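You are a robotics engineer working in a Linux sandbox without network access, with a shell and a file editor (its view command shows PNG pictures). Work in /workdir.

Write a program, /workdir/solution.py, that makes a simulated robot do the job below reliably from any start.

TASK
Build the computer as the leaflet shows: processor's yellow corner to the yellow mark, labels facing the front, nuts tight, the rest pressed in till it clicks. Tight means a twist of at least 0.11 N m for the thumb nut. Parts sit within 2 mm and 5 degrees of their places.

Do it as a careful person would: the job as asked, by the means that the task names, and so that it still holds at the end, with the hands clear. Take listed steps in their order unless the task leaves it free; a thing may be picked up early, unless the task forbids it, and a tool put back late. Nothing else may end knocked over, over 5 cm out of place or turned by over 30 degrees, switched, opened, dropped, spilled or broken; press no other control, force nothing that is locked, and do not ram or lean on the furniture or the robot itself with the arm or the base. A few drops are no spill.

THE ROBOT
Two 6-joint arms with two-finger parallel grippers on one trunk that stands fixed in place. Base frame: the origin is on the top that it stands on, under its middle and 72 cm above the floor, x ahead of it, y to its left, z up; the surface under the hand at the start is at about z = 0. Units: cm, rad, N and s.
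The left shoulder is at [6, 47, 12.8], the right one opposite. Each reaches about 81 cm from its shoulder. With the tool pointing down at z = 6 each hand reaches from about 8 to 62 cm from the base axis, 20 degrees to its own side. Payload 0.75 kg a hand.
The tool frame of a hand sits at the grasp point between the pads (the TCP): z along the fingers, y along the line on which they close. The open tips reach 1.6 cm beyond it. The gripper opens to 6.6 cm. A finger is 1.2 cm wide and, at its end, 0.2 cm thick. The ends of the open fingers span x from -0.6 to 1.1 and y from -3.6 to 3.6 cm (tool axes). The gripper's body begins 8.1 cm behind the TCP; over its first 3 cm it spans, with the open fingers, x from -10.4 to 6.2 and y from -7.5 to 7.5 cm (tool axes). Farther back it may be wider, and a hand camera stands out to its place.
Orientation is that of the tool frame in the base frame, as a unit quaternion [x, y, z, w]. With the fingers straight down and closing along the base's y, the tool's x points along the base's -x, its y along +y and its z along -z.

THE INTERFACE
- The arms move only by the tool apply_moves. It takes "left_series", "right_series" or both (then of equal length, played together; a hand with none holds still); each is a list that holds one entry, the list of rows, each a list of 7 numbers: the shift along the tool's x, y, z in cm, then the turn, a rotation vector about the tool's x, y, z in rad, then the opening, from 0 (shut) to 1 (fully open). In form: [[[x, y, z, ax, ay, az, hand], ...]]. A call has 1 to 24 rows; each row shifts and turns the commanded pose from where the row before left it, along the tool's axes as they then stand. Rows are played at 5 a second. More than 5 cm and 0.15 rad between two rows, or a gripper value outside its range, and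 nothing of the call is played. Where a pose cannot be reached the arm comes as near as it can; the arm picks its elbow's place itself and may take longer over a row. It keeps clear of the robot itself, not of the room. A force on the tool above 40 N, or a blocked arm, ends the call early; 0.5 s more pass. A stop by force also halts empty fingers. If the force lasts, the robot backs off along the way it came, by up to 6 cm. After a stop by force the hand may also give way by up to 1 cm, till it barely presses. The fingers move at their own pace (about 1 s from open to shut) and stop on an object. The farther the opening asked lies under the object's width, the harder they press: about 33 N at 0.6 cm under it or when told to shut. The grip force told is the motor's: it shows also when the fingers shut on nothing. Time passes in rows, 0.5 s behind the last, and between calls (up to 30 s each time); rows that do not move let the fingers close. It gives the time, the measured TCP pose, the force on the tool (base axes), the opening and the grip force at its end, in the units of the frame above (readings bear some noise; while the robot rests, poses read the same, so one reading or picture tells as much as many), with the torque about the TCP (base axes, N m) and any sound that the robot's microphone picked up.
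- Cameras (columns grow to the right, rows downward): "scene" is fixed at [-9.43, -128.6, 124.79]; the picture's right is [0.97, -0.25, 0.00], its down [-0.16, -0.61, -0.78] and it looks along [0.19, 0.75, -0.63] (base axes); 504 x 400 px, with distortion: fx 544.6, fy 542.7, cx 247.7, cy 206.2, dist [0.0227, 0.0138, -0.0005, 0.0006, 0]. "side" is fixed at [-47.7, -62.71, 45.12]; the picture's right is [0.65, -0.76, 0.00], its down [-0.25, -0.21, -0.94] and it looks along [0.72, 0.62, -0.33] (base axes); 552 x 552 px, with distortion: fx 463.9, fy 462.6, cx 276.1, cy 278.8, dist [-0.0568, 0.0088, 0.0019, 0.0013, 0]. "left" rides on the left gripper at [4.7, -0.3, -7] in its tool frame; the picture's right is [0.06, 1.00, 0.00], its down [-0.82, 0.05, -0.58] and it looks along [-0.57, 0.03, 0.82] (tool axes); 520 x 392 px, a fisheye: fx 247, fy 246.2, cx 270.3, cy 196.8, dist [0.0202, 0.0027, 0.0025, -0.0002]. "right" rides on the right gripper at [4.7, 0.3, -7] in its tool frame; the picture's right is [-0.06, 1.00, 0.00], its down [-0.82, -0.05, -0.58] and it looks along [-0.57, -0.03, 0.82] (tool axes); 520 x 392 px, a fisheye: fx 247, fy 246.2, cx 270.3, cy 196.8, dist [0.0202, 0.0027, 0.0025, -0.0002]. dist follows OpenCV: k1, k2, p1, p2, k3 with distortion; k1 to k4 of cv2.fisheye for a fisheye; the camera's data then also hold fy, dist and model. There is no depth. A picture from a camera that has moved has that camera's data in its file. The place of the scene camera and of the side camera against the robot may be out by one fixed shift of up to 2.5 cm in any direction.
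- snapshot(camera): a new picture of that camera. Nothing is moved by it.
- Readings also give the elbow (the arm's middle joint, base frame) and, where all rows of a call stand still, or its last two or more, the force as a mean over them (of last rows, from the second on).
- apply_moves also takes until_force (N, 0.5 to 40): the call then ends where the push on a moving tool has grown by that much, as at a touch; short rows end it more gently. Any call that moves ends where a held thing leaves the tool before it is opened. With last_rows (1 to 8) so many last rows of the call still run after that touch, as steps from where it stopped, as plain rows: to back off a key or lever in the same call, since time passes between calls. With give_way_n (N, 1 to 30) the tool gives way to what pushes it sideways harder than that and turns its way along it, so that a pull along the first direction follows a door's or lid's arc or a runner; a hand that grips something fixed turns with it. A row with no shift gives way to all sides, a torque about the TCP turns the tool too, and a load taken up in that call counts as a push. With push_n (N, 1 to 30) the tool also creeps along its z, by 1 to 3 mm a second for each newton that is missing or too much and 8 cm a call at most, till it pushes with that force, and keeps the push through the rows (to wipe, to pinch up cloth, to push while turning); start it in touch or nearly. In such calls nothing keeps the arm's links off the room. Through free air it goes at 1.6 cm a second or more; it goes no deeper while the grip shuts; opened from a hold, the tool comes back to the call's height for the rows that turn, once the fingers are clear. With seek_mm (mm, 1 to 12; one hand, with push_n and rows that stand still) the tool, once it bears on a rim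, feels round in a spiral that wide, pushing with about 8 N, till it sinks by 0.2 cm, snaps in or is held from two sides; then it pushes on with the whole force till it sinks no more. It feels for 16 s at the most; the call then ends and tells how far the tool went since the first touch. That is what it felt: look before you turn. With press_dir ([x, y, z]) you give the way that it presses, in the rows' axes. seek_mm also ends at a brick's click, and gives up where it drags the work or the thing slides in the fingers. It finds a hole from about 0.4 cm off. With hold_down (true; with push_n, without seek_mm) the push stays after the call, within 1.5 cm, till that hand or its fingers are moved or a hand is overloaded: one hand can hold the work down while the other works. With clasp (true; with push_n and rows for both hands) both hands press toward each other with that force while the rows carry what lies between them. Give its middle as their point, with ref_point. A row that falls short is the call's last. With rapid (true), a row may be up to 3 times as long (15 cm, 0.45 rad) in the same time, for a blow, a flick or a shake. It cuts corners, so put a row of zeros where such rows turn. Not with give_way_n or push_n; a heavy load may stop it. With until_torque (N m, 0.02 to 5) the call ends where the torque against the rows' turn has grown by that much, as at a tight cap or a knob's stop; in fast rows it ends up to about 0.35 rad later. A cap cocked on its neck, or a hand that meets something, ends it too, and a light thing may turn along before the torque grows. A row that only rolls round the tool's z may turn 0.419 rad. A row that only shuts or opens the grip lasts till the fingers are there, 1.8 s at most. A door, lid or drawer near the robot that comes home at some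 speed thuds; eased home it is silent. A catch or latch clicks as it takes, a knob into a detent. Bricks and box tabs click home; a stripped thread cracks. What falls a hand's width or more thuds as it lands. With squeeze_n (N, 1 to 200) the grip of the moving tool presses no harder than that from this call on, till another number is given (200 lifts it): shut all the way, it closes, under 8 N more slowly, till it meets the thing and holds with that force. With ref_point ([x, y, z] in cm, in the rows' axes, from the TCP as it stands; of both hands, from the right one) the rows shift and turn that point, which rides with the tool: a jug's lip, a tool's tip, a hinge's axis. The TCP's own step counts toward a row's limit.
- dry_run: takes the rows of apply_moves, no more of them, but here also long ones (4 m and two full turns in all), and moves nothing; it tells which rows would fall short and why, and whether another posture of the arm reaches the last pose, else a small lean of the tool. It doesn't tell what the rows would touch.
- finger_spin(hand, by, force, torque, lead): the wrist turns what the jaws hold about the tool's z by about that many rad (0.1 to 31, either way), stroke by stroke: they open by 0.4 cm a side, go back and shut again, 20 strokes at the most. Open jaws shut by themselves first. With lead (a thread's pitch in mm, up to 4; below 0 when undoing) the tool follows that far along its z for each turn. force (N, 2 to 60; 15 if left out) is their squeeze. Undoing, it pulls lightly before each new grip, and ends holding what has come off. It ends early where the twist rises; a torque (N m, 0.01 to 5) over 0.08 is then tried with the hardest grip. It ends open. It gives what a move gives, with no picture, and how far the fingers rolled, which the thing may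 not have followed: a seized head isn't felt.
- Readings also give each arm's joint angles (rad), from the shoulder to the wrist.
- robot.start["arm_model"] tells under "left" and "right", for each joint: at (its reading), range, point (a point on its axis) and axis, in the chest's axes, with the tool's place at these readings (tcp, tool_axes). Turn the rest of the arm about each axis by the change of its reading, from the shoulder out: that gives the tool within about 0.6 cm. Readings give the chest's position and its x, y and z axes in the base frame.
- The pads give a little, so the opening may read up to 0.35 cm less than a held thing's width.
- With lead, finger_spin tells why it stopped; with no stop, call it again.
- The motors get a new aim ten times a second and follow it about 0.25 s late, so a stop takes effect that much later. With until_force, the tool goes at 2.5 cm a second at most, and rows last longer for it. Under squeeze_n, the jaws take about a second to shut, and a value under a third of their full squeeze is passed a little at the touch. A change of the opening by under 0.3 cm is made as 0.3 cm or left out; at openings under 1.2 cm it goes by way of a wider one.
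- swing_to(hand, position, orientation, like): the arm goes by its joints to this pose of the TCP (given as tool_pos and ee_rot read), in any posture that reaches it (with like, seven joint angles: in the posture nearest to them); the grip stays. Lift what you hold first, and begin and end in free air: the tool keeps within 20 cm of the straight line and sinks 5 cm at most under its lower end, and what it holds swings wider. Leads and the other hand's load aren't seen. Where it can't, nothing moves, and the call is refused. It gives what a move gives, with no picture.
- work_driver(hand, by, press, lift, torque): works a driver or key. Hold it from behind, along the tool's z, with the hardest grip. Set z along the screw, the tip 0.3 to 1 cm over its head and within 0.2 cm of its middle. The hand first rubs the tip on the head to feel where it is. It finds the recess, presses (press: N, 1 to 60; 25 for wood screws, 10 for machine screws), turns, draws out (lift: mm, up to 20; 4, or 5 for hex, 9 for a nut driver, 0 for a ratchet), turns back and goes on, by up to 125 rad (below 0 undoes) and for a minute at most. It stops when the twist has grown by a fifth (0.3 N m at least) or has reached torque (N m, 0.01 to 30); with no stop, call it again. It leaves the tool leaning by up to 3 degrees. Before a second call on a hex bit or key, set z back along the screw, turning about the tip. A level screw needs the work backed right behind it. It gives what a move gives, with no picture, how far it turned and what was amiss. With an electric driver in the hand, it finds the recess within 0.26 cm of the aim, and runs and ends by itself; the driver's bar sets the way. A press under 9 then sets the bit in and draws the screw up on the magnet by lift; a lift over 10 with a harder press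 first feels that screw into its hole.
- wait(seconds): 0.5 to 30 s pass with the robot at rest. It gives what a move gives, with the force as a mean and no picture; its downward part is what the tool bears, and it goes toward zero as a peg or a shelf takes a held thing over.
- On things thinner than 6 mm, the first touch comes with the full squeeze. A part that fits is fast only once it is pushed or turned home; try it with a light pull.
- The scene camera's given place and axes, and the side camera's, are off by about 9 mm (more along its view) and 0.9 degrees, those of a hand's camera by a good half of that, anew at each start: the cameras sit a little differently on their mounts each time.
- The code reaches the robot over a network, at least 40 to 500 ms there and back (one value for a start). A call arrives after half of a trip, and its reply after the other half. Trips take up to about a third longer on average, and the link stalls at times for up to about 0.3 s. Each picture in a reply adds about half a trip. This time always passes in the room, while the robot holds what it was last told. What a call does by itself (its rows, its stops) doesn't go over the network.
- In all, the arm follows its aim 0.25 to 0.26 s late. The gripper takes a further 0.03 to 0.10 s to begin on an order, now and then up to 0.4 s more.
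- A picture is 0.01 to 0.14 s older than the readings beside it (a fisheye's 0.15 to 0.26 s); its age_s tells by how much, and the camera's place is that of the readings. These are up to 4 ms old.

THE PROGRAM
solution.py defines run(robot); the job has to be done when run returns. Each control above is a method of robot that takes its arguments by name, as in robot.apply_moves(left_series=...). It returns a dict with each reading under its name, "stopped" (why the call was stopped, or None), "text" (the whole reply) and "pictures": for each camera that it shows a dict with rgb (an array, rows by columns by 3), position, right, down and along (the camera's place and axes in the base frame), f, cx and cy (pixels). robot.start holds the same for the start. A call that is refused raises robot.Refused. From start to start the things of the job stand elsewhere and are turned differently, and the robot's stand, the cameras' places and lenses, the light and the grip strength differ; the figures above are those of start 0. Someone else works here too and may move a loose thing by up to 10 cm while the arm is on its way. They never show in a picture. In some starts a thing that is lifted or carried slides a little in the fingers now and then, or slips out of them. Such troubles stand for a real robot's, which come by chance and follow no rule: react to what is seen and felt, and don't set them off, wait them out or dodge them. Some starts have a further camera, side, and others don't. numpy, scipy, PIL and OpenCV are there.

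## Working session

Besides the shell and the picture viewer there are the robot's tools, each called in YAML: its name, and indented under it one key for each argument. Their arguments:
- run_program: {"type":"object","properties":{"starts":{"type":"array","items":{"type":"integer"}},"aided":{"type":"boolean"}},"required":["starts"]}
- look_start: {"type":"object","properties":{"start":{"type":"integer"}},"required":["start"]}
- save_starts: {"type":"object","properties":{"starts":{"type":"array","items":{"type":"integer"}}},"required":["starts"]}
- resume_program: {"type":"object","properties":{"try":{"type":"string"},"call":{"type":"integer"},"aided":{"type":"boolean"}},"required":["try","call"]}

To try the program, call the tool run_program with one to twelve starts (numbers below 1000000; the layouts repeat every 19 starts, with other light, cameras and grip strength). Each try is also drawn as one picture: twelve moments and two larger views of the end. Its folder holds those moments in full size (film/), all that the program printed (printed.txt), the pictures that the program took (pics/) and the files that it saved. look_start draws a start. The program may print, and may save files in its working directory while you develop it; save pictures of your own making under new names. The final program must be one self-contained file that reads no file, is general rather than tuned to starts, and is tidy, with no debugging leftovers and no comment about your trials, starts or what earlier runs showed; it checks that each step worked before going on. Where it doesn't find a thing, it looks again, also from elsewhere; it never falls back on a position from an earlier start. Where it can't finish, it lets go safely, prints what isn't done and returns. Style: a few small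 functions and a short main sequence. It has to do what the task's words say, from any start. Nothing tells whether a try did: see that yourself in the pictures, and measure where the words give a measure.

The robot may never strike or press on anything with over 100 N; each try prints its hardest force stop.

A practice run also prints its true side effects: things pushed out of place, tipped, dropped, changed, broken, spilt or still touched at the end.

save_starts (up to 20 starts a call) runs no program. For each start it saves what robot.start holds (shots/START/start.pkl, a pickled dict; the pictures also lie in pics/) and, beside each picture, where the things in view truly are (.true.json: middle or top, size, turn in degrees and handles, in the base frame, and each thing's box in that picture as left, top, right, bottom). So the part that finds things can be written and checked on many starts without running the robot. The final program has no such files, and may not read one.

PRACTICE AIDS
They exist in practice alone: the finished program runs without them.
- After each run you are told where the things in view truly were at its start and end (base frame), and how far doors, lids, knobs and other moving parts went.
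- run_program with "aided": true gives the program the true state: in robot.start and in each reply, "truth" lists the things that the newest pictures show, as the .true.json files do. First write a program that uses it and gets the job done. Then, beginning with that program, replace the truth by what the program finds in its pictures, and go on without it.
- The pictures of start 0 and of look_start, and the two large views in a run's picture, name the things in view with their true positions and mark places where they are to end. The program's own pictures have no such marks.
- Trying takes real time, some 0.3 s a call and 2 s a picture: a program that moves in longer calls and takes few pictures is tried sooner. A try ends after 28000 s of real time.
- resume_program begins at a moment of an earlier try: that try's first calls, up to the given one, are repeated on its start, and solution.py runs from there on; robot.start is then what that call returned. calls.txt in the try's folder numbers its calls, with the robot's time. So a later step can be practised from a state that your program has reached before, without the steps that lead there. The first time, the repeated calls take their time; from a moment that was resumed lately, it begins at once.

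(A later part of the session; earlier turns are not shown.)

```bash
cd /workdir; cat src/plan.py src/cell.py
```

```text
from finder import *


# ---------------------------------------------------------------- choosing grasps

GAPS = (0.8, 0.45, 0.2)


def strain(arm, q):
    """A cost for postures near the arm's limits."""
    read = q - arm.offset.value
    margin = np.minimum(read - JOINT_LOW, JOINT_HIGH - read)
    cost = ((1 - margin / (0.3, 0.15, 0.5, 0.5, 0.2, 0.3)).clip(0) ** 2).sum(-1) * 3 + 0.15 * read[..., 3] ** 2
    return np.where(arm.reaches(q), cost, np.inf)


def access(cell, arm, tools, widths, ground, lift, touch=0.3):
    """For tool poses at which fingers close or open: a cost, and how far (a side) they can be open.

    The hand must be able to rise by lift; touch is how much too low the tips may be for what is under them.
    """
    q = arm.ik(tools)
    cost = np.max([strain(arm, q), strain(arm, arm.ik(shift(z=lift) @ tools)), strain(arm, arm.ik(tools @ shift(z=-3)))], 0)
    cost, gap = cost + np.where(tools[:, 2, 2] < 0.1, 6 * (1 + tools[:, 2, 2]), np.inf), np.zeros(len(tools))
    tried = np.flatnonzero(np.isfinite(cost))
    if len(tried):
        rooms = [np.minimum(*(cell.room(arm, at, ground, np.minimum(widths[tried] + 2 * g, FULL_WIDTH), [], loaded=False)
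                              for at in (q[tried], arm.ik(tools[tried] @ shift(z=-2))))) for g in GAPS]
        rooms = np.minimum.accumulate(rooms[::-1])[::-1]
        costs = np.where(rooms > -0.3, 6 * (0.3 - rooms).clip(0) + 50 * (-rooms - touch).clip(0), np.inf) + np.array([[0], [0.4], [1.5]])
        cost[tried], gap[tried] = cost[tried] + costs.min(0), np.take(GAPS, costs.argmin(0))
    return cost, gap


class Options:
    """How well an arm can use each grasp of a part at a pose, and under which of its like turns."""

    def __init__(self, cell, arm, part, at, lift, touch):
        tools, widths, _ = part.kind.grasps
        poses = at @ part.kind.alike
        cost, gap = (a.reshape(len(poses), -1) for a in access(
            cell, arm, (poses[:, None] @ tools).reshape(-1, 4, 4), np.tile(widths, len(poses)), cell.ground([part]), lift, touch))
        gap = np.minimum(gap, 0.2) if part.kind.lands else gap
        self.at, self.cost, self.gap = poses[cost.argmin(0)], cost.min(0), gap[cost.argmin(0), np.arange(len(tools))]


def companions(kind, one):
    """A cost for each grasp as the second hand's, while a hand holds by the given one."""
    tools, widths, costs = kind.grasps
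    clear = (outside(hand_shapes(tools[one], widths[one] + 1.2), hand_points(tools, widths + 1.2)) - 0.6 * HAND_PADS).min(1)
    back = (outside(hand_shapes(np.eye(4), widths.max()), carry(inv(tools) @ tools[one], HAND.frame_points(3.2))) - 0.8).min(1)
    return np.where((clear > 0.15) & (back > 0), 2 * (1.2 - clear).clip(0) + tools[:, :3, 2] @ tools[one, :3, 2] + 1, np.inf)


def meeting(cell, part, giver, held, taken):
    """A pose of the part in which two hands can hold it by the given grasps; None if there is none."""
    taker, n = cell.other(giver), 3000
    poses = pose(Rotation.random(n, random_state=RANDOM).as_matrix(), RANDOM.uniform((14, -8, 13), (34, 8, 24), (n, 3))) @ shift(*-part.shape.middle)
    joints = {arm: np.array([arm.ik(poses @ grasp @ shift(z=back)) for back in (0, -5)]) for arm, grasp in ((giver, held), (taker, taken))}
    cost = sum(strain(arm, q).max(0) for arm, q in joints.items()) + 0.1 * poses[:, 2, 3]
    for i in np.argsort(cost)[:40]:
        if np.isfinite(cost[i]) and all(cell.room(arm, q[:, i], cell.ground([part]), 4.0, [], 2.0, False).min() > 1 for arm, q in joints.items()):
            return poses[i]
    return None


def chains(cell, part, first, last):
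    """Sequences of (arm, grasp number) from the first costs to the last ones, with their costs."""
    costs = part.kind.grasps[2]
    mates = functools.cache(lambda one: companions(part.kind, one))
    cheapest = lambda cost: [i for i in np.argsort(cost)[:8] if np.isfinite(cost[i])]
    for arm in cell.arms:
        total = first[arm] + last[arm] + 2 * costs
        yield from ((total[i], [(arm, i)]) for i in cheapest(total))
    if min(np.min(first[arm] + last[arm] + 2 * costs) for arm in cell.arms) < 10 or part.shape.high.max() < 3:
        return
    for arm in cell.arms:
        other = cell.other(arm)
        for i in cheapest(first[arm] + costs):
            total = first[arm][i] + costs[i] + mates(i) + last[other] + 2 * costs + 6
            yield from ((total[j], [(arm, i), (other, j)]) for j in cheapest(total)[:2])
            for k in cheapest(last[arm] + 2 * costs)[:3]:
                total = first[arm][i] + costs[i] + mates(i) + 0.3 * costs + mates(k) + last[arm][k] + 2 * costs[k] + 11
                yield from ((total[j], [(arm, i), (other, j), (arm, k)]) for j in cheapest(total)[:1])


def bench(cell, part):
    """A free spot on the table between the arms, as a pose of the part standing there."""
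    spots = np.mgrid[9:46:1.0, -26:27:1.0, 0:1].reshape(3, -1).T
    radii = np.arange(0, 8.0, 0.5)
    taken = cell.ground([part]).height(spots[:, None, None] + radii[:, None, None] * ROUND[:, :3, 0]).max(-1) > 0.05
    free = (~np.logical_or.accumulate(taken, 1)).sum(1) * 0.5
    far = np.max([np.linalg.norm(spots - arm.root * (1, 1, 0), axis=1) for arm in cell.arms], 0)
    return shift(*spots[np.argmax(np.minimum(free, part.shape.high.max() + 4.5) - 0.25 * far)])


class Plan:
    """The cheapest workable sequence of grasps that takes a part from one pose (None: from the hand) to another."""

    def __init__(self, cell, part, start, goal, rise):
        tools, self.cost, self.steepness = part.kind.grasps[0], np.inf, 0
        picks = {arm: Options(cell, arm, part, start, 4, 0) for arm in cell.arms if start is not None}
        places = {arm: Options(cell, arm, part, goal, rise, 0.3) for arm in cell.arms}
        first = {arm: picks[arm].cost if picks else np.where((np.arange(len(tools)) == part.grasp) & (arm is part.holder), 0, np.inf) for arm in cell.arms}
        for cost, chain in sorted(chains(cell, part, first, {arm: places[arm].cost for arm in cell.arms}), key=lambda c: c[0])[:25]:
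            if all(meeting(cell, part, giver, tools[i], tools[j]) is not None for (giver, i), (_, j) in itertools.pairwise(chain)):
                (taker, _), (placer, last) = chain[0], chain[-1]
                self.cost, self.chain, self.pick, self.goal, self.gap = cost, chain, picks.get(taker), places[placer].at[last], places[placer].gap[last]
                self.steepness = -(self.goal @ tools[last])[2, 2]
                return


def next_leg(cell, part):
    """A plan that takes a part to its seat, or first to the table where that makes it much easier."""
    seat, size = cell.board.at @ part.seat, part.shape.high - part.shape.low
    start = None if part.holder else part.at
    best = direct = Plan(cell, part, start, seat, part.kind.entry + 2)
    cost = direct.cost - 1.0 + 20 * (part.shape is NUT and direct.steepness < 0.9)
    if cost > 3 and (size[:2].min() > 0.9 * size[2] or part.shape is NUT):
        for stop in bench(cell, part) @ ROUND[:24 // len(part.kind.alike):6]:
            first = Plan(cell, part, start, stop, 3)
            total = first.cost + (Plan(cell, part, stop, seat, part.kind.entry + 2).cost if first.cost < cost else 0)
            if total < cost:
                best, cost = first, total
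    if not np.isfinite(best.cost):
        raise Trouble(f"no way to hold the {part.name}")
    return best, best is direct
from parts import *


# ---------------------------------------------------------------- the work cell: what is known, and moving and looking in it

class Trouble(Exception):
    """A step did not work out."""


class Cell:
    def __init__(self, robot):
        self.robot, self.arms = robot, [Arm(robot, side) for side in ("left", "right")]
        self.fingers = {arm: [Finger(arm.side, sign) for sign in (1, -1)] for arm in self.arms}
        self.stand, self.desk, self.leaflet, self.board, self.tray, self.rack, self.haze = self.bodies = [
            Body(name, shape) for name, shape in dict(stand=STAND, desk=DESK, leaflet=LEAFLET, board=BOARD, tray=TRAY, rack=RACK, haze=HAZE).items()]
        self.stand.put(np.eye(4), 1)
        self.mapped, self.parts = (None, None), kit(self.tray, self.rack)
        self.bodies += self.parts

    def other(self, arm):
        return self.arms[arm is self.arms[0]]

    def lying(self, but=()):
        return [(body.shape, body.at) for body in self.bodies if body.base is not None and not body.holder and body not in but]

    def ground(self, but=()):
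        placed = self.lying(but)
        key = np.round([at for _, at in placed], 2).tobytes()
        if key != self.mapped[0]:
            self.mapped = key, Ground(placed)
        return self.mapped[1]

    def figure(self, arm, q=None):
        """An arm and its load as (shape, pose) pairs."""
        q = arm.joints if q is None else q
        tool = arm.fk(q)
        return limbs(arm, q, arm.width, tool) + ([(arm.load.shape, tool @ arm.load.at)] if arm.load else [])

    def room(self, *arguments, **options):
        return self.rooms(*arguments, **options).min(0)

    def rooms(self, arm, q, ground, width=None, others=None, drop=0.0, loaded=True):
        """For each row of joints, how far the arm and its load stay from the room, and how far from the other arm."""
        tools, joints, axes = arm.frames(q)
        forearm = joints[:, 2:3] + np.linspace(0, 1, 9)[:, None] * (joints[:, 3:4] - joints[:, 2:3])
        points, pads = [hand_points(tools, arm.width if width is None else width), forearm], [HAND_PADS, np.full(9, 1.5)]
        if arm.load and loaded:
            points.append(carry(tools @ arm.load.at, arm.load.shape.hull_points))
            pads.append(np.zeros(points[-1].shape[1]))
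        points, pads = np.concatenate(points, 1), np.concatenate(pads)
        out = (ground.room(points - np.reshape(drop, (-1, 1, 1)) * Z) - pads).min(1)
        corner = joints[:, 2] + 0.2 * np.cross(joints[:, 2] - joints[:, 1], axes[:, 1])
        around = np.concatenate([forearm, corner[:, None]], 1)[:, None] + 2.5 * np.r_[np.eye(3), -Z[None]][:, None]
        out = np.minimum(out, ground.room(around).min((1, 2)) - 1.3)
        others = self.figure(self.other(arm)) if others is None else others
        beside = np.minimum((outside(others, points) - pads).min(1), outside(others, forearm).min(1) - 5) if others else out + 9
        return np.array([out, beside])

    def route(self, arm, goal, but=()):
        """A free way of the joints to the goal, by way of raised poses where needed; None if there is none."""
        ground, ends = self.ground(but), np.array([arm.joints, goal])
        tools, tight = arm.fk(ends), np.maximum(self.rooms(arm, ends, ground), [(-9, -0.8), (-9, 0)])
        stops = [[q] for q in ends]
        for tool, vias in zip(tools, stops):
            back = unit((arm.shoulder - tool[:3, 3]) * (1, 1, 0))
            tries = arm.ik(np.array([shift(*(up * Z + inward * back - out * tool[:3, 2])) @ tool for up, inward, out in (
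                (5, 0, 0), (0, 0, 5), (10, 0, 0), (8, 4, 0), (16, 0, 0), (14, 8, 0), (5, 0, 10), (22, 10, 0), (10, 18, 0))]))
            vias += list(tries[arm.reaches(tries)])

        @functools.cache
        def free(a, b):
            path = arm.swept(np.array(a), np.array(b), 1.5)
            spots = arm.fk(path)[:, :3, 3]
            gone = np.linalg.norm(spots[:, None] - tools[:, :3, 3], axis=-1) + 6 * np.abs(path[:, None] - ends).max(-1)
            needed = np.minimum((tight[:, None] + 0.05 * gone).min(-1) - 0.2, 1.0)
            return np.all(self.rooms(arm, path, ground, drop=np.minimum(0.25 * gone.min(1), 2.5)) > needed)

        ways = [[ends[0], a, b, goal] for a in stops[0] for b in stops[1]] + [[ends[0], a, arm.ik(park(arm)), b, goal] for a in stops[0] for b in stops[1]]
        for way in sorted(ways, key=lambda way: np.abs(np.diff(way, axis=0) * (3, 3, 3, 1, 1, 1)).max(1).sum()):
            legs = [(a, b) for a, b in itertools.pairwise(way) if np.any(a != b)]
            if all(free(tuple(a), tuple(b)) for a, b in legs):
                return np.concatenate([part for a, b in legs for part in (arm.swept(a, b), [b])] or [[goal]])
        return None

    def go(self, arm, goal, but=()):
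        path = self.route(arm, goal, but)
        if path is None:
            self.clear_away(self.other(arm))
            path = self.route(arm, goal, but)
        if path is None:
            raise Trouble(f"no free way for the {arm.side} arm")
        arm.trim = np.eye(4)
        if not arm.follow(path):
            raise Trouble(f"the {arm.side} arm was stopped: {arm.reply['stopped']}")

    def clear_away(self, arm):
        path = self.route(arm, arm.ik(park(arm)))
        if path is not None and apart(arm.tool, park(arm))[0] > 2:
            arm.follow(path)

    def widen(self, arm):
        """Opens the fingers as far as there is room."""
        widths = np.linspace(FULL_WIDTH, arm.width, 5)
        rooms = self.room(arm, np.tile(arm.joints, (5, 1)), self.ground(), widths)
        width = widths[np.argmax(rooms > min(rooms[-1] - 0.01, 0.3))]
        if width > arm.width + 0.4:
            arm.grip(width)

    def free_hand(self, arm):
        """Readies a hand for looking: open, and with the other arm out of the way."""
        self.clear_away(self.other(arm))
        self.widen(arm)

    def shoot(self, *arms):
        reply = self.robot.wait(seconds=0.5)
        for arm in self.arms:
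            arm.take(reply)
        stances = {arm.side: Stance(arm) for arm in self.arms}
        return [Shot(arm.side, stances).expose(self.robot.snapshot(camera=arm.side)["pictures"][arm.side]) for arm in arms]

    def viewpoints(self, arm, targets, near, far, others, count=70, lowest=22):
        """Joints of random free poses whose camera looks at one of the targets."""
        n = 2500
        look = np.einsum("nij,njk->nik", rot(1, RANDOM.uniform(-0.75, -0.1, n)), rot(0, RANDOM.uniform(-0.2, 0.2, n)))[..., 2]
        turned = rot(2, RANDOM.uniform(-np.pi, np.pi, n)) @ rot(1, RANDOM.uniform(-1.1, 0.9, n)) @ rot(0, RANDOM.normal(0, 0.3, n)) @ DOWN[:3, :3]
        reach = (turned @ (arm.mount[:3, 3] + look * RANDOM.uniform(near, far, (n, 1)))[..., None])[..., 0]
        q = arm.ik(pose(turned, targets[RANDOM.integers(len(targets), size=n)] - reach))
        q = q[arm.reaches(q) & (np.abs(q[:, 3]) < 1.9) & ((turned @ look[..., None])[:, 2, 0] < -np.sin(np.radians(lowest)))][:4 * count]
        return q[self.room(arm, q, self.ground(), FULL_WIDTH, others, 1.5) > 1.0][:count] if len(q) else q

    def in_sight(self, arm, q, points, placed):
        """Which of the points the camera would see with the arm at q."""
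        camera = arm.fk(q) @ arm.mount
        sight = points - camera[:3, 3]
        far = np.linalg.norm(sight, axis=1)
        free = trace(placed + hand_shapes(arm.fk(q), FULL_WIDTH), camera[:3, 3], sight / far[:, None])[0] > far - 0.3
        return free & arm.lens.inside(arm.lens.project(sight @ camera[:3, :3]), 15), sight

    def reachable(self, arm, choices, merits):
        """The best of some rows of joints to which there is a free way."""
        for number in np.argsort(merits)[::-1][:8]:
            if np.isfinite(merits[number]) and self.route(arm, choices[number]) is not None:
                return choices[number]
        raise Trouble(f"no place for the {arm.side} hand to go")

    def look_from(self, arm, q):
        self.go(arm, q)
        self.widen(arm)
        return self.shoot(arm)[0]


def park(arm):
    side = np.sign(arm.root[1])
    return shift(27, 40 * side, 24) @ turn(2, -50 * side) @ DOWN


HAZE = Shape(box("unknown", -5, 75, -60, 60, 0, 13), Solid("unknown", [(x, y, z) for x, z in ((42, 0), (58, 28), (75, 28), (75, 0)) for y in (-32, 42)]))
```

```bash
cd /workdir; cat src/finder.py; cat dev/ex.py dev/sub.py; cat solution.py
```

```text
from survey import *


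# ---------------------------------------------------------------- finding the leaflet, the holders and the parts

SHEET = Shape(LEAFLET.solids[0])


def level(at):
    return shift(*at[:2, 3]) @ turn(2, heading(at))


def adopt(evidence, body):
    for view in evidence:
        view.add([(body.shape, body.at)])


def find_leaflet(cell, evidence):
    x, y, yaw = np.mgrid[15:27:1.5, -20:21:1.5, -0.2:0.21:0.1].reshape(3, -1)
    views = [(view, 40) for view in evidence]
    at = climb(views, SHEET, cell.board.at @ pose(rot(2, yaw), np.c_[x, y, 0 * x]), 0.7, (0.005, 0.005, 0.03))
    cell.leaflet.put(level(at), 2, 2, 0.05, 0.002, 0.002, 0.05)
    fit([view.shot for view in evidence], known(cell), [cell.leaflet], [cell.leaflet.error], (12, 8, 4), lambda body: 10)
    adopt(evidence, cell.leaflet)


def find_holder(cell, evidence, holder):
    """Finds a holder by its mat, and its turn by the parts that it should offer."""
    full = Shape(*holder.shape.solids, *[s.moved(part.home) for part in cell.parts if part.mat is holder for s in part.shape.solids])
    found = []
    for point in seeds(evidence, holder.shape, cell.ground([cell.haze]), 2):
        views = seeing(evidence, point, 5)
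        x, y, yaw = np.mgrid[-6:6.1:1.5, -6:6.1:1.5, 0:6.28:0.17].reshape(3, -1)
        at = climb(views, full, pose(rot(2, yaw), np.c_[x, y, 0 * x] + point * (1, 1, 0)), 0.7, (0.005, 0.005, 0.06))
        total, area = support(views, full, at[None])
        found.append((total[0] / (area[0] + 50), level(at)))
    quality, at = max(found, key=lambda f: f[0], default=(0, None))
    if quality < 1:
        raise Trouble("a parts holder was not found")
    holder.put(at, 1, 1, 0.02, 0.001, 0.001, 0.1)
    fit([view.shot for view in evidence], known(cell), [holder], [holder.error], (10, 6, 4), lambda body: 8)
    adopt(evidence, holder)


def judge(cell, evidence, part, at, score):
    """Fits a part's edges from a guessed pose; gives how convincing that is (above 0 if at all), and the pose."""
    middle = carry(at, part.shape.middle)
    part.put(at, 0.5, 0.1, pivot=middle)
    views = seeing(evidence, middle, 5)
    found = hits(fit([view.shot for view, _ in views], known(cell), [part], [part.error], (7, 4, 3)))
    at, part.base = part.at, None
    return (found.sum() - 0.55 * len(found) - 4) * np.sqrt(score) if score > 0 else -1, at


def find_near(cell, evidence, part, at):
    poses = jiggled(part.shape, np.tile(at, (30, 1, 1)), 0.3, 0.05)
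    return judge(cell, evidence, part, *match(evidence, part.shape, poses, 0.25, 0.05))


def find_anywhere(cell, evidence, part, points=None):
    """Tries the likeliest places, with the part flat on one of its sides and also leaning."""
    ground, size = cell.ground([cell.haze, part]), np.linalg.norm(part.shape.high - part.shape.low)
    lies = np.concatenate([CUBE, KEYED.repeat(12, 0)])
    found = [match(evidence, part.shape, scattered(part.shape, point, ground, lies), size / 10, (tilt, tilt, 0.3), ground)
             for point in points or seeds(evidence, part.shape, ground, 4 if size > 4 else 9) for tilt in (0, 0.2)]
    return max((judge(cell, evidence, part, *f) for f in found if f[1] > 0), key=lambda f: f[0], default=(-1, None))


def find_parts(cell, evidence, parts):
    """Looks for the parts on their holders and then anywhere, large ones first; gives those not found."""
    parts = sorted(parts, key=lambda part: -np.prod(part.shape.high - part.shape.low))
    for at_home in (True, False):
        for part in parts:
            if part.base is None and (part.mat or not at_home):
                merit, at = find_near(cell, evidence, part, part.mat.at @ part.home) if at_home else find_anywhere(cell, evidence, part)
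                if merit > 0:
                    part.put(at, 0.3, 0.05)
                    adopt(evidence, part)
    return [part for part in parts if part.base is None]


def survey(cell):
    """Calibrates both arms and finds everything on the table."""
    cell.haze.put(np.eye(4), 1)
    furnish(cell, shift(29, 1))
    near, wide = [], []
    for arm in cell.arms[::-1]:
        board_shots(cell, arm, near)
        wide += table_shots(cell, arm, half_table(arm), 7)
    return study(cell, near, wide)


def study(cell, near, wide):
    evidence = [Evidence(shot, staged(shot, known(cell))) for shot in wide]
    find_leaflet(cell, evidence)
    for holder in (cell.tray, cell.rack):
        find_holder(cell, evidence, holder)
    calibrate(cell, near + wide, [cell.board, cell.tray, cell.rack])
    cell.haze.base = None
    return find_parts(cell, [Evidence(shot, staged(shot, known(cell))) for shot in wide], cell.parts)


# ---------------------------------------------------------------- measuring a part from close by

def insight(cell, arm, q, part):
    """What a picture from q (None: from here) would tell of a part's pose, as an information matrix."""
    shot = Shot(arm.side, {one.side: Stance(one, q if one is arm else None) for one in cell.arms})
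    slopes = Outline(shot, part, staged(shot, known(cell)), 3).slopes(carry(part.place(shot)[0], part.shape.middle))
    slopes[:, 3:] /= np.linalg.norm(part.shape.high - part.shape.low) / 2
    return slopes.T @ slopes / 400


def telling(cell, arm, part, choices, have):
    """That one of the poses from which a picture adds most to what is known of a part's pose."""
    gains = np.array([insight(cell, arm, q, part) for q in choices]).reshape(-1, 6, 6)
    merits = np.linalg.slogdet(np.eye(6) + have + gains)[1] + RANDOM.normal(size=len(gains)) * 0.15
    return cell.reachable(arm, choices, merits - 0.25 * np.abs(choices - arm.joints).max(1))


def close_shots(cell, part):
    """Two pictures of a lying part from different sides, taken by the nearer arm."""
    middle, near = carry(part.at, part.shape.middle), 12 + 0.5 * (part.shape.high - part.shape.low).max()
    arm = min(cell.arms, key=lambda arm: np.linalg.norm(arm.root - middle))
    cell.free_hand(arm)
    choices = cell.viewpoints(arm, middle[None], near, near + 8, [], 50, 35)
    first = cell.look_from(arm, telling(cell, arm, part, choices, 0))
    return [first, cell.look_from(arm, telling(cell, arm, part, choices, 3 * insight(cell, arm, None, part)))]


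def upright(part, at):
    """A round part that nearly stands is taken to stand."""
    middle = part.shape.middle
    stands = part.kind.alike is ROUND and at[2, 2] > 0.96
    return (shift(*carry(at, middle) - middle), 0.015) if stands else (at, 0.08)


def riders(cell, carrier, at):
    """The loose parts that lie on the board or a holder, when that is at a pose."""
    return [part for part in cell.parts if part.base is not None and not part.holder
            and np.all(np.abs(carry(inv(at) @ part.at, part.shape.middle)[:2]) < carrier.shape.high[:2])]


def take_along(cell, carrier, before, but=None):
    for part in riders(cell, carrier, before):
        if part is not but:
            part.put(carrier.at @ inv(before) @ part.at, 0.3, 0.05)


def measure(cell, shots, part, reaches):
    """Fits a part (if any) to close shots, and the board or holder next to it, which may have slid; gives the outlines."""
    spot = part.place(shots[-1])[0] if part else cell.board.at
    near = {body: body.at for body in (cell.board, cell.tray, cell.rack) if np.linalg.norm((spot - body.at)[:2, 3]) < 19}
    for body, at in near.items():
        body.put(at, 0.2, 0.2, 1e-3, 1e-4, 1e-4, 0.01)
    marks, fingers = [body for body in (part, *near) if body], cell.fingers.get(part and part.holder, [])
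    outlines = fit(shots, known(cell), marks + fingers, [body.error for body in marks] + stance_errors(shots),
                   reaches, lambda body: 2.5 if body is part else 5)
    for body, at in near.items():
        take_along(cell, body, at, part)
    for arm in cell.arms:
        arm.trim = from_twist(shots[-1].stances[arm.side].error.value)
    cell.last = shots, outlines  # dbg
    return outlines


def refine(cell, shots, part, reaches=(8, 5, 3, 2)):
    """Fits a lying part to close shots; tells whether the last of them bears that out."""
    at, loose = upright(part, part.at)
    part.put(at, 0.3, 0.3, 0.2, loose, loose, 0.08, pivot=carry(at, part.shape.middle))
    outlines = measure(cell, shots, part, reaches)
    found = hits([outline for outline in outlines if outline.shot is shots[-1]], part)
    return found.mean() > 0.45 or (len(found) < 12 and hits(outlines, part).mean() > 0.55)


def in_place(cell, shots, carrier):
    """Whether the board or a holder is where it was, as far as the shots show, and how many of its edge points are."""
    found = hits(fit(shots, known(cell), [carrier], stance_errors(shots), (6, 3), lambda body: 6))
    note('    carrier', carrier.name, len(found), found.mean().round(2))  # dbg
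    return len(found) < 80 or found.mean() > 0.4, found.sum()


def find_again(cell, shots, carrier):
    """Finds the board or a holder anew if the shots show that it has left its place."""
    stays, count = in_place(cell, shots, carrier)
    if stays:
        return
    before, load = carrier.at, riders(cell, carrier, carrier.at)
    full = Shape(*carrier.shape.solids, *[solid.moved(inv(before) @ part.at) for part in load for solid in part.shape.solids])
    views = seeing([Evidence(shot, staged(shot, known(cell, load + [carrier]))) for shot in shots], before[:3, 3] + 3 * Z, 5)
    x, y, yaw = np.mgrid[-10.5:11:1.5, -10.5:11:1.5, -0.45:0.5:0.15].reshape(3, -1)
    carrier.put(level(climb(views, full, before @ pose(rot(2, yaw), np.c_[x, y, 0 * x]), 0.7, (0.005, 0.005, 0.06))), 1, 1, 1e-3, 1e-4, 1e-4, 0.1)
    again = hits(fit(shots, known(cell, load), [carrier], [carrier.error], (10, 6, 4, 3), lambda body: 8))
    note('    moved', to_twist(inv(before) @ carrier.at), again.mean().round(2))  # dbg
    if again.sum() < max(count, 0.5 * len(again), 60):
        carrier.put(before, 1)
    take_along(cell, carrier, before)


def search_again(cell, part):
    """Looks for a part around its last place, and then all over the table."""
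    last, part.base = None if part.base is None else part.at[:3, 3], None
    for attempt in range(3):
        shots = []
        for arm in cell.arms:
            region = half_table(arm)
            if last is not None and attempt == 0:
                region = region[np.linalg.norm((region - last)[:, :2], axis=1) < 14]
            if len(region) > 6:
                cell.free_hand(arm)
                shots += table_shots(cell, arm, region, 3 + len(region) // 50, 21, 29)
        for carrier in (cell.board, cell.tray, cell.rack) if shots else ():
            find_again(cell, shots, carrier)
        if shots and not find_parts(cell, [Evidence(shot, staged(shot, known(cell))) for shot in shots], [part]):
            return
    raise Trouble(f"the {part.name} was not found")


def pinpoint(cell, part):
    """Measures where a part lies, searching for it if it is not where it was; gives the shots."""
    for _ in range(3):
        if part.base is not None:
            shots, at = close_shots(cell, part), part.at
            evidence = [Evidence(shot, staged(shot, known(cell, [part]))) for shot in shots]
            middle = carry(at, part.shape.middle)
            tries = [find_near(cell, evidence, part, at), find_anywhere(cell, evidence, part, [middle])]
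            if part.kind.alike is ROUND:
                merit, standing = find_near(cell, evidence, part, shift(*middle - part.shape.middle))
                tries.append((1.25 * merit, standing))
            merit, best = max(tries, key=lambda found: found[0])
            part.put(best if merit > 0 else at, 0.3, 0.05)
            if merit > 0 and refine(cell, shots, part):
                return shots
        search_again(cell, part)
    raise Trouble(f"the {part.name} could not be made out")
from hook import *
from work import *
import ck,traceback,re,builtins
np.set_printoptions(linewidth=250,suppress=True,precision=2)
PLAIN=re.compile(r'^(t:|left|right|chest|stops so)')
def extra(text): return ' '.join(l[:400] for l in text.split('\n') if l and not PLAIN.match(l))
CUR=[0];COUNT={}
def MARK(cell,tag):
    name=f'{tag}{CUR[0]}';COUNT[name]=COUNT.get(name,0)+1;ck.save(cell,name+'abcdefghijkl'[COUNT[name]-1].replace('a',''),last=getattr(cell,'last',None),part=cell.parts[CUR[0]])
builtins.MARK=MARK
def begin(robot,path=None,base=0):
    r=Spy(robot);r.base=base
    if path: 
        cell,more=ck.restore('/workdir/runs/'+path+'.ck',r)
        was=[a.read for a in cell.arms]
        for a in cell.arms: a.take(robot.start);a.clicked=False;a.pressing=0
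        for p in cell.parts: p.proofs=getattr(p,'proofs',[])
        print('replay off',[(a.read-q).round(3) for a,q in zip(cell.arms,was)])
    else: cell=Cell(r);more={};print([p.name for p in survey(cell)]);ck.save(cell,'survey')
    return r,cell,more
def go(robot,path=None,base=0,ks=range(15),first=None):
    r,cell,more=begin(robot,path,base)
    try:
        if first: first(r,cell,more)
        for k in ks: CUR[0]=k;install(cell,cell.parts[k]);MARK(cell,'in')
    except Exception: traceback.print_exc(limit=-3,file=sys.stdout);MARK(cell,'end')
    finally: r.save()
def sub(f,a,b,n=1):
    s=open('/workdir/src/'+f).read(); assert a in s,(f,a); open('/workdir/src/'+f,'w').write(s.replace(a,b,n))
def cut(f,a,b,new):
    s=open('/workdir/src/'+f).read(); i=s.index(a); j=s.index(b,i) if b else len(s); open('/workdir/src/'+f,'w').write(s[:i]+new+s[j:])
import sys; sys.path.insert(0,'/workdir/dev')
from ex import *
def first(r,cell,more):
    CUR[0]=9;p=cell.parts[9];L,R=cell.arms;goal=lambda:cell.board.at@p.seat
    def look(tag):
        at=held_at(p) if p.holder else p.at;st=dict(vars(p));p.put(at,.3,.05,pivot=carry(at,p.shape.middle))
        o=measure(cell,cell.shoot(L,R),p,(8,5,3,2));m=inv(goal())@p.at
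        print(tag,hits(o,p).mean().round(2),'ends',carry(m,[(0,-6.6,0),(0,6.6,0)]).ravel()-(0,-6.6,0,0,6.6,0),'lean',np.degrees(m[0,2]).round(1),'tip',carry(inv(goal())@L.tool@L.trim,TIP),L.clicked,L.reply['left_contact_force'])
        if st['holder']: vars(p).update(st)
    hold(L,p,p.at,.3);measure_held(cell,p,cell.arms,True);over=shift(z=1.7)@goal()@inv(p.at)
    reach(L,over,1.);look('over')
    L.line(shift(z=.3)@goal()@inv(L.trim@p.at),.5,0*Z);look('entered')
    L.press(4);look('4N');L.follow([L.joints],0*Z)
    tool=L.tool@L.trim;let_go(L,.6);look('free')
    for y in(5.2,-5.2):
        aim=goal()@shift(y=y,z=1.5)@turn(2,heading(tool)+180-heading(goal()))@DOWN@shift(*-TIP)
        reach(L,shift(z=2.5)@aim,1.,.1);reach(L,aim,1.,.07);L.grip(0);look('gripped')
        for f in(6,10,14,18,22):
            if not L.clicked: L.press(f);look(f'{f}N')
        L.follow([L.joints],0*Z);L.grip(1.8);withdraw(L);look('free')
def run(robot): go(robot,'033_start14/over9',128,[],first)
```

```bash
cd /workdir; cat src/world.py src/space.py; cat dev/hook.py dev/ck.py; cat dev/v5.py dev/v8.py
```

```text
from model import *
from arm import *


# ---------------------------------------------------------------- the robot's own shape

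def finger(sign):
    def section(z, x0, x1, y0, y1):
        return [(x, sign * y, z) for x in (x0, x1) for y in (y0, y1)]
    middle, knuckle = section(-2.5, -1.665, 1.645, 0.42, 2.01), section(-4.6, -2.9, 3.0, 0.55, 2.85)
    return Shape(Solid("black", section(1.61, -0.155, 0.84, 0, 0.15) + middle), Solid("unknown", middle + knuckle),
                 Solid("unknown", knuckle + section(-7.6, -2.9, 2.9, 0.55, 2.85)))


FINGERS = {sign: finger(sign) for sign in (1, -1)}
HAND = Shape(box("unknown", -2.5, 2.5, -7.5, 7.5, -12.5, -7.6), box("unknown", -10.5, -2.5, -2.4, 2.4, -14, -8.1),
             box("unknown", 3.5, 6.3, -1.3, 1.3, -10.5, -7.05), box("unknown", -3.5, 3.5, -3.5, 3.5, -23, -13))
LINK = Shape(box("unknown", -3, 33, -3.3, 3.3, -3.3, 3.3))


def hand_shapes(tool, width):
    return [(FINGERS[sign], tool @ shift(y=sign * width / 2)) for sign in (1, -1)] + [(HAND, tool)]


def limbs(arm, q, width, tool):
    """Shapes and poses of an arm's fingers, hand and links."""
    _, points, axes = arm.frames(q)
    out = hand_shapes(tool, width)
    for i in (1, 2):
        along = unit(points[i + 1] - points[i])
        out.append((LINK, pose(np.c_[along, axes[i], np.cross(along, axes[i])], points[i])))
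    return out


class Finger:
    def __init__(self, side, sign):
        self.side, self.sign, self.shape = side, sign, FINGERS[sign]

    def place(self, shot):
        stance = shot.stances[self.side]
        tool, links = stance.tool()
        return tool @ shift(y=self.sign * stance.width / 2), links


# ---------------------------------------------------------------- things

class Body:
    """A thing that lies in the base frame, or in the tool frame of the arm that holds it."""

    def __init__(self, name, shape):
        self.name, self.shape, self.base, self.holder = name, shape, None, None

    def put(self, at, *spread, holder=None, pivot=None):
        self.base, self.holder, self.error = at, holder, Guess(*spread)
        self.pivot = shift(*(at[:3, 3] if pivot is None else pivot))

    @property
    def at(self):
        return self.pivot @ from_twist(self.error.value) @ inv(self.pivot) @ self.base

    def place(self, shot):
        frame, links = shot.stances[self.holder.side].tool() if self.holder else (np.eye(4), [])
        return frame @ self.at, links + [(self.error, adjoint(frame @ self.pivot))]


def staged(shot, bodies):
    """All that is known to be in the room at the time of a shot."""
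    placed = [(body.shape, body.place(shot)[0]) for body in bodies if body.base is not None]
    for stance in shot.stances.values():
        placed += limbs(stance.arm, stance.read + stance.arm.offset.value, stance.width, stance.tool()[0])
    return placed


def stance_errors(shots):
    return [stance.error for shot in shots for stance in shot.stances.values()]


def fit(shots, bodies, measured, guesses, reaches=(8, 5, 3, 2), spacing=lambda body: 3):
    """Adjusts the guesses until the outlines of the measured bodies match the shots; gives these outlines."""
    for reach in reaches:
        outlines = []
        for shot in shots:
            placed = staged(shot, bodies)
            outlines += [Outline(shot, body, placed, spacing(body)) for body in measured]
        outlines = [outline for outline in outlines if len(outline.marks)]
        for _ in range(2):
            solve(outlines, list(dict.fromkeys(guesses)), reach)
    return outlines


def hits(outlines, body=None):
    """For each expected edge point, whether it was found in its place."""
    return np.concatenate([np.abs(outline.found) < 1.2 for outline in outlines if body in (None, outline.body)] + [[False]])
from search import *


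# ---------------------------------------------------------------- free space

class Ground:
    """The height of everything in the room, as it is and widened by several radii."""
    CELL, CORNER, SIZE, RADII = 0.15, np.array([-16.0, -76.0]), (660, 1010), (0, 0.15, 0.3, 0.6, 1.05, 1.8, 3.0)

    def __init__(self, placed):
        self.maps = [np.zeros(self.SIZE, np.float32)]
        for shape, at in placed:
            for solid in shape.solids:
                self.paint(carry(at, solid.points), solid.planes @ inv(at))
        for grow in np.round(np.diff(self.RADII) / self.CELL).astype(int):
            self.maps.append(cv2.dilate(self.maps[-1], cv2.getStructuringElement(cv2.MORPH_ELLIPSE, (2 * grow + 1,) * 2)))
        self.maps = np.stack(self.maps, -1)

    def paint(self, points, planes):
        cells = np.round((points[:, :2] - self.CORNER) / self.CELL).astype(np.int32)
        low, high = cells.min(0).clip(0), np.minimum(cells.max(0) + 1, self.SIZE)
        if np.all(high > low) and points[:, 2].max() > 0:
            mask = cv2.fillConvexPoly(np.zeros(high - low, np.uint8), cv2.convexHull((cells - low)[:, ::-1].astype(np.int32)), 1)
            x, y = np.ogrid[low[0]:high[0], low[1]:high[1]]
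            top = np.full(mask.shape, points[:, 2].max())
            for a, b, c, d in planes[planes[:, 2] > 0.4]:
                top = np.minimum(top, -(a * (x * self.CELL + self.CORNER[0]) + b * (y * self.CELL + self.CORNER[1]) + d) / c)
            self.maps[0][x, y] = np.maximum(self.maps[0][x, y], top * mask)

    def heights(self, points):
        cells = np.round((points[..., :2] - self.CORNER) / self.CELL).astype(int).clip(0, np.array(self.SIZE) - 1)
        return self.maps[cells[..., 0], cells[..., 1]]

    def height(self, points):
        return self.heights(points)[..., 0]

    def room(self, points):
        """About how far points are from things, with height counting threefold; below 0 inside."""
        above = (points[..., 2:].astype(np.float32) - self.heights(points)) * 3
        side = np.hypot(np.float32((0,) + self.RADII[:-1]), above.clip(0)).min(-1).clip(None, self.RADII[-1])
        return np.where(above[..., 0] < 0, above[..., 0] / 3, side)


FINGER_POINTS = np.r_[Shape(FINGERS[1].solids[0]).frame_points(0.6), Shape(*FINGERS[1].solids[1:]).frame_points(2.4)]
HAND_POINTS = np.r_[FINGER_POINTS, FINGER_POINTS * (1, -1, 1), HAND.frame_points(3.2)]
HAND_SIDES = np.outer(np.r_[np.repeat((0.5, -0.5), len(FINGER_POINTS)), np.zeros(len(HAND_POINTS) - 2 * len(FINGER_POINTS))], Y)
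HAND_PADS = np.clip(0.13 * (0.6 - HAND_POINTS[:, 2]), 0, 1.3)
TIP = np.array([0.34, 0, 1.6])


def hand_points(tools, width):
    return (HAND_POINTS + np.multiply.outer(width, HAND_SIDES)) @ np.swapaxes(tools[..., :3, :3], -1, -2) + tools[..., None, :3, 3]


def outside(placed, points):
    """How far points are outside all of some (shape, pose) pairs, at least."""
    return np.min([shape.depth(carry(inv(at), points).astype(np.float32)).min(-1) for shape, at in placed], 0)
import pickle, sys, time, os
sys.path.insert(0,'/workdir/src'); sys.path.insert(0,'/workdir/dev')
class Spy:
    """robot wrapper that logs all calls (development only)"""
    def __init__(s,robot): s._r=robot; s.start=robot.start; s.Refused=robot.Refused; s.log=[]; s.last=robot.start; s.shots=[]; s.tag=''; s.base=0
    def __getattr__(s,name):
        def f(**k):
            r=getattr(s._r,name)(**k)
            lean={a:b for a,b in r.items() if a!='pictures'}
            if 't' in r: s.last=lean
            s.log.append((name,k,lean))
            for c,p in r.get('pictures',{}).items(): s.shots.append(dict(pic=p,side=c,tag=s.tag,read=s.last,truth=r.get('truth'),call=len(s.log)))
            return r
        return f
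    def save(s): pickle.dump(dict(log=s.log,shots=s.shots,start=s.start),open('data.pkl','wb'))
"""checkpoints of the Cell for resumed tries (development only)"""
from hook import *
import model,world,parts,cell as cellmod,io,numpy as np
def named():
    d={}
    for m in(model,world,cellmod,parts):
        for k,v in vars(m).items():
            if type(v).__name__=='Shape': d[k]=v
    for k,v in parts.KINDS.items(): d['K'+k]=v
    for k,v in world.FINGERS.items(): d['F%d'%k]=v
    return d
def save(cell,name,**more):
    ids={id(v):k for k,v in named().items()};ids[id(cell.robot)]='robot';m=cell.mapped;cell.mapped=None,None;last=cell.__dict__.pop('last',None)
    class P(pickle.Pickler):
        def persistent_id(s,o): return ids.get(id(o))
    P(open(name+'.ck','wb')).dump((cell,more));cell.mapped=m;cell.last=last
    n=getattr(cell.robot,'log',None)
    if n is not None: open('ck.txt','a').write(f'{name} {len(n)+cell.robot.base}\n')
def restore(path,robot):
    d=named();d['robot']=robot
    class U(pickle.Unpickler):
        def persistent_load(s,k): return d[k]
    cell,more=U(open(path,'rb')).load()
    for p,n in zip(cell.parts,parts.kit(cell.tray,cell.rack)): p.seat,p.home=n.seat,n.home
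    return cell,more
from lab import *
from work import *
import ck
ims=[]
for f in sys.argv[2:]:
    cell,more=ck.restore('/workdir/runs/'+f+'.ck',None);shots,outl=more['last'];p=more['part']
    c=carry(p.place(shots[-1])[0] if p.base is not None else cell.board.at@p.seat,p.shape.middle)
    B=[b for b in cell.bodies[3:]]+cell.fingers[cell.arms[0]]+cell.fingers[cell.arms[1]]
    ims+=[view(s,c-.4*Z,float(sys.argv[1]),B,int(os.environ.get('N',380)),outlines=[o for o in outl if o.body is p]) for s in shots[-2:]]
tile(ims,min(4,len(ims)))
from lab import *
D=pickle.load(open('/workdir/runs/'+sys.argv[1]+'/data.pkl','rb'));B=int(os.environ.get('B',0));a,b=map(int,sys.argv[2:4]);ims=[]
for s in D['shots']:
    if a<=s['call']+B<=b and (len(sys.argv)<5 or s['side']==sys.argv[4]):
        im=np.ascontiguousarray((255*(s['pic']['rgb']/255.)**.7).astype(np.uint8)[::-1,::-1]);cv2.putText(im,f"{s['call']+B} {s['side']}",(2,14),0,.5,(255,255,0),1);ims.append(im)
print(len(ims));tile(ims[:6],3)
```

```bash
cd /workdir; ls runs; cat runs/034_start14/printed.txt | head -40; ls runs/034_start14; cat shots/14/pics/000_scene.true.json | head -c 3000
```

```text
002_start9
003_start0
004_start3
005_start3
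006_start3
007_start3
008_start3
009_start11
009_start14
010_start11
010_start14
011_start0
011_start16
011_start17
011_start5
012_start14
013_start14
014_start14
015_start14
016_start14
017_start14
018_start14
019_start14
020_start14
021_start14
022_start14
023_start14
024_start14
025_start14
026_start14
027_start14
028_start14
029_start14
030_start14
031_start14
032_start14
033_start14
034_start14
replay off [array([ 0.,  0., -0., -0.,  0.,  0.]), array([-0., -0.,  0., -0., -0.,  0.])]
    held 288 366 [-0.   -0.04  2.93] [0.15 0.34 0.09]
over 0.73 ends [ 0.2  -0.06  1.69  0.2  -0.06  1.69] lean -1.9 tip [ 0.1  -0.12  4.68] False [-4.2, 7.5, -0.3]
entered 0.71 ends [0.36 0.06 0.77 0.3  0.06 0.53] lean -1.8 tip [ 0.24 -0.05  3.56] False [1.9, -3.2, 8.4]
4N 0.56 ends [0.36 0.08 0.76 0.31 0.08 0.5 ] lean -1.9 tip [ 0.23 -0.03  3.54] False [1.2, -2.1, 8.5]
free 0.66 ends [ 0.34  0.    0.78  0.3  -0.    0.53] lean -3.3 tip [-0.05  0.02  7.34] False [1.2, -2.6, -5.9]
gripped 0.57 ends [0.5  0.07 0.7  0.34 0.06 0.52] lean -5.6 tip [0.09 5.23 1.53] False [1.8, -1.4, 0.0]
6N 0.56 ends [ 0.61 -0.04  0.58  0.51 -0.04  0.39] lean -7.0 tip [0.15 5.17 1.31] False [-0.4, 1.4, 9.7]
10N 0.55 ends [0.63 0.03 0.58 0.51 0.02 0.34] lean -7.2 tip [0.14 5.23 1.29] False [-0.6, 0.9, 13.2]
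14N 0.57 ends [0.61 0.02 0.58 0.47 0.02 0.33] lean -6.9 tip [0.12 5.23 1.27] False [-0.2, 2.5, 15.7]
18N 0.55 ends [0.63 0.03 0.58 0.46 0.03 0.33] lean -6.8 tip [0.12 5.24 1.25] False [-3.2, 7.5, 20.7]
22N 0.58 ends [0.61 0.02 0.57 0.42 0.02 0.29] lean -6.5 tip [0.09 5.22 1.22] False [-3.9, 7.6, 23.8]
free 0.73 ends [ 0.33 -0.01  0.66  0.18 -0.02  0.08] lean -3.5 tip [-0.01  4.83  3.76] False [1.2, -2.8, -7.3]
gripped 0.61 ends [ 0.12 -0.07  0.68  0.02 -0.09  0.12] lean -0.7 tip [ 0.09 -5.22  1.31] False [-2.1, 3.3, -0.4]
6N 0.61 ends [ 0.11 -0.06  0.69 -0.   -0.08  0.11] lean -0.0 tip [ 0.09 -5.25  1.25] False [1.1, -0.8, 8.3]
10N 0.67 ends [ 0.04 -0.05  0.5   0.   -0.06  0.16] lean 0.2 tip [ 0.05 -5.27  1.07] False [-0.2, -0.6, 13.1]
14N 0.67 ends [ 0.11 -0.05  0.29  0.05 -0.05  0.13] lean -0.9 tip [ 0.05 -5.29  0.87] True [-1.1, 5.3, 16.0]
free 0.71 ends [ 0.01 -0.09  0.28 -0.05 -0.1   0.15] lean 0.7 tip [-0.03 -5.31  2.62] True [0.2, -0.9, -6.2]
calls.txt
data.pkl
film
film.png
pics
printed.txt
solution.py
{"time_s": 0.0, "things": [{"name": "processor", "centre": [23.1, -21.8, 1.5], "size": [3.8, 3.8, 0.4], "yaw": -1.0, "tilt": 0, "foot_top_z": [1.3, 1.7], "box": [218, 291, 240, 307]}, {"name": "heat sink", "centre": [53.3, -38.7, 1.7], "size": [10.8, 7.6, 3.4], "yaw": 47.0, "tilt": 0, "foot_top_z": [0.0, 3.4], "box": [366, 287, 406, 332]}, {"name": "thumb nut", "centre": [28.7, -17.2, 1.5], "size": [1.8, 1.8, 4.0], "yaw": 155.0, "tilt": 90, "foot_top_z": [0.6, 2.4], "box": [234, 275, 252, 282]}, {"name": "thumb nut", "centre": [29.3, -22.3, 2.6], "size": [1.8, 1.8, 4.0], "yaw": -81.0, "tilt": 0, "foot_top_z": [0.6, 4.6], "box": [251, 279, 259, 297]}, {"name": "thumb nut", "centre": [29.8, -25.8, 2.6], "size": [1.8, 1.8, 4.0], "yaw": -81.0, "tilt": 0, "foot_top_z":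 [0.6, 4.6], "box": [260, 288, 269, 306]}, {"name": "thumb nut", "centre": [30.4, -29.2, 2.6], "size": [1.8, 1.8, 4.0], "yaw": -81.0, "tilt": 0, "foot_top_z": [0.6, 4.6], "box": [269, 297, 278, 315]}, {"name": "cooling fan", "centre": [25.5, -36.6, 1.4], "size": [5.0, 5.0, 1.5], "yaw": -22.0, "tilt": 0, "foot_top_z": [0.6, 2.1], "box": [256, 330, 283, 355]}, {"name": "memory stick", "centre": [30.1, 35.5, 2.3], "size": [13.3, 0.6, 3.4], "yaw": 25.0, "tilt": 0, "foot_top_z": [0.6, 4.0], "box": [158, 157, 191, 183]}, {"name": "memory stick", "centre": [32.0, 31.4, 2.3], "size": [13.3, 0.6, 3.4], "yaw": 25.0, "tilt": 0, "foot_top_z": [0.6, 4.0], "box": [169, 162, 201, 188]}, {"name": "graphics card", "centre": [25.9, 44.7, 4.1], "size": [1.7, 14.6, 7.0], "yaw": -65.0, "tilt": 2, "foot_top_z": [0.5, 7.6], "box": [134, 136, 171, 172]}, {"name": "network card", "centre": [28.5, 40.5, 3.7], "size": [1.7, 7.1, 6.2], "yaw": -65.0, "tilt": 2, "foot_top_z": [0.6, 6.8], "box": [156, 147, 175, 172]}, {"name": "disk drive", "centre": [34.9, -32.6, 5.6], "size": [7.0, 0.7, 10.0], "yaw": -81.0, "tilt": 0, "foot_top_z": [0.6, 10.6], "box": [288, 272, 314, 321]}, {"name": "disk drive", "centre": [39.5, -31.8, 5.6], "size": [7.0, 0.7, 10.0], "yaw": -81.0, "tilt": 0, "foot_top_z": [0.6, 10.6], "box": [306, 264, 331, 312]}, {"name": "coin cell", "centre": [23.8, -26.5, 1.5], "size": [2.0, 2.0, 0.3], "yaw": -81.0, "tilt": 0, "foot_top_z": [1.3, 1.6], "box": [236, 308, 245, 316]}, {"name": "beeper", "centre": [16.3, -2.4, 0.6], "size": [1.2, 1.2, 1.2], "yaw": 178.0, "tilt": 0, "foot_top_z": [0.0, 1.2]}, {"name": "mainboard frame", "centre": [33.8, 4.0, 2.5], "size": [31.0, 20.0, 5.0], "yaw": -90.0, "tilt": 0, "foot_top_z": [0.0, 5.0], "box": [205, 200, 288, 273]}]}
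```

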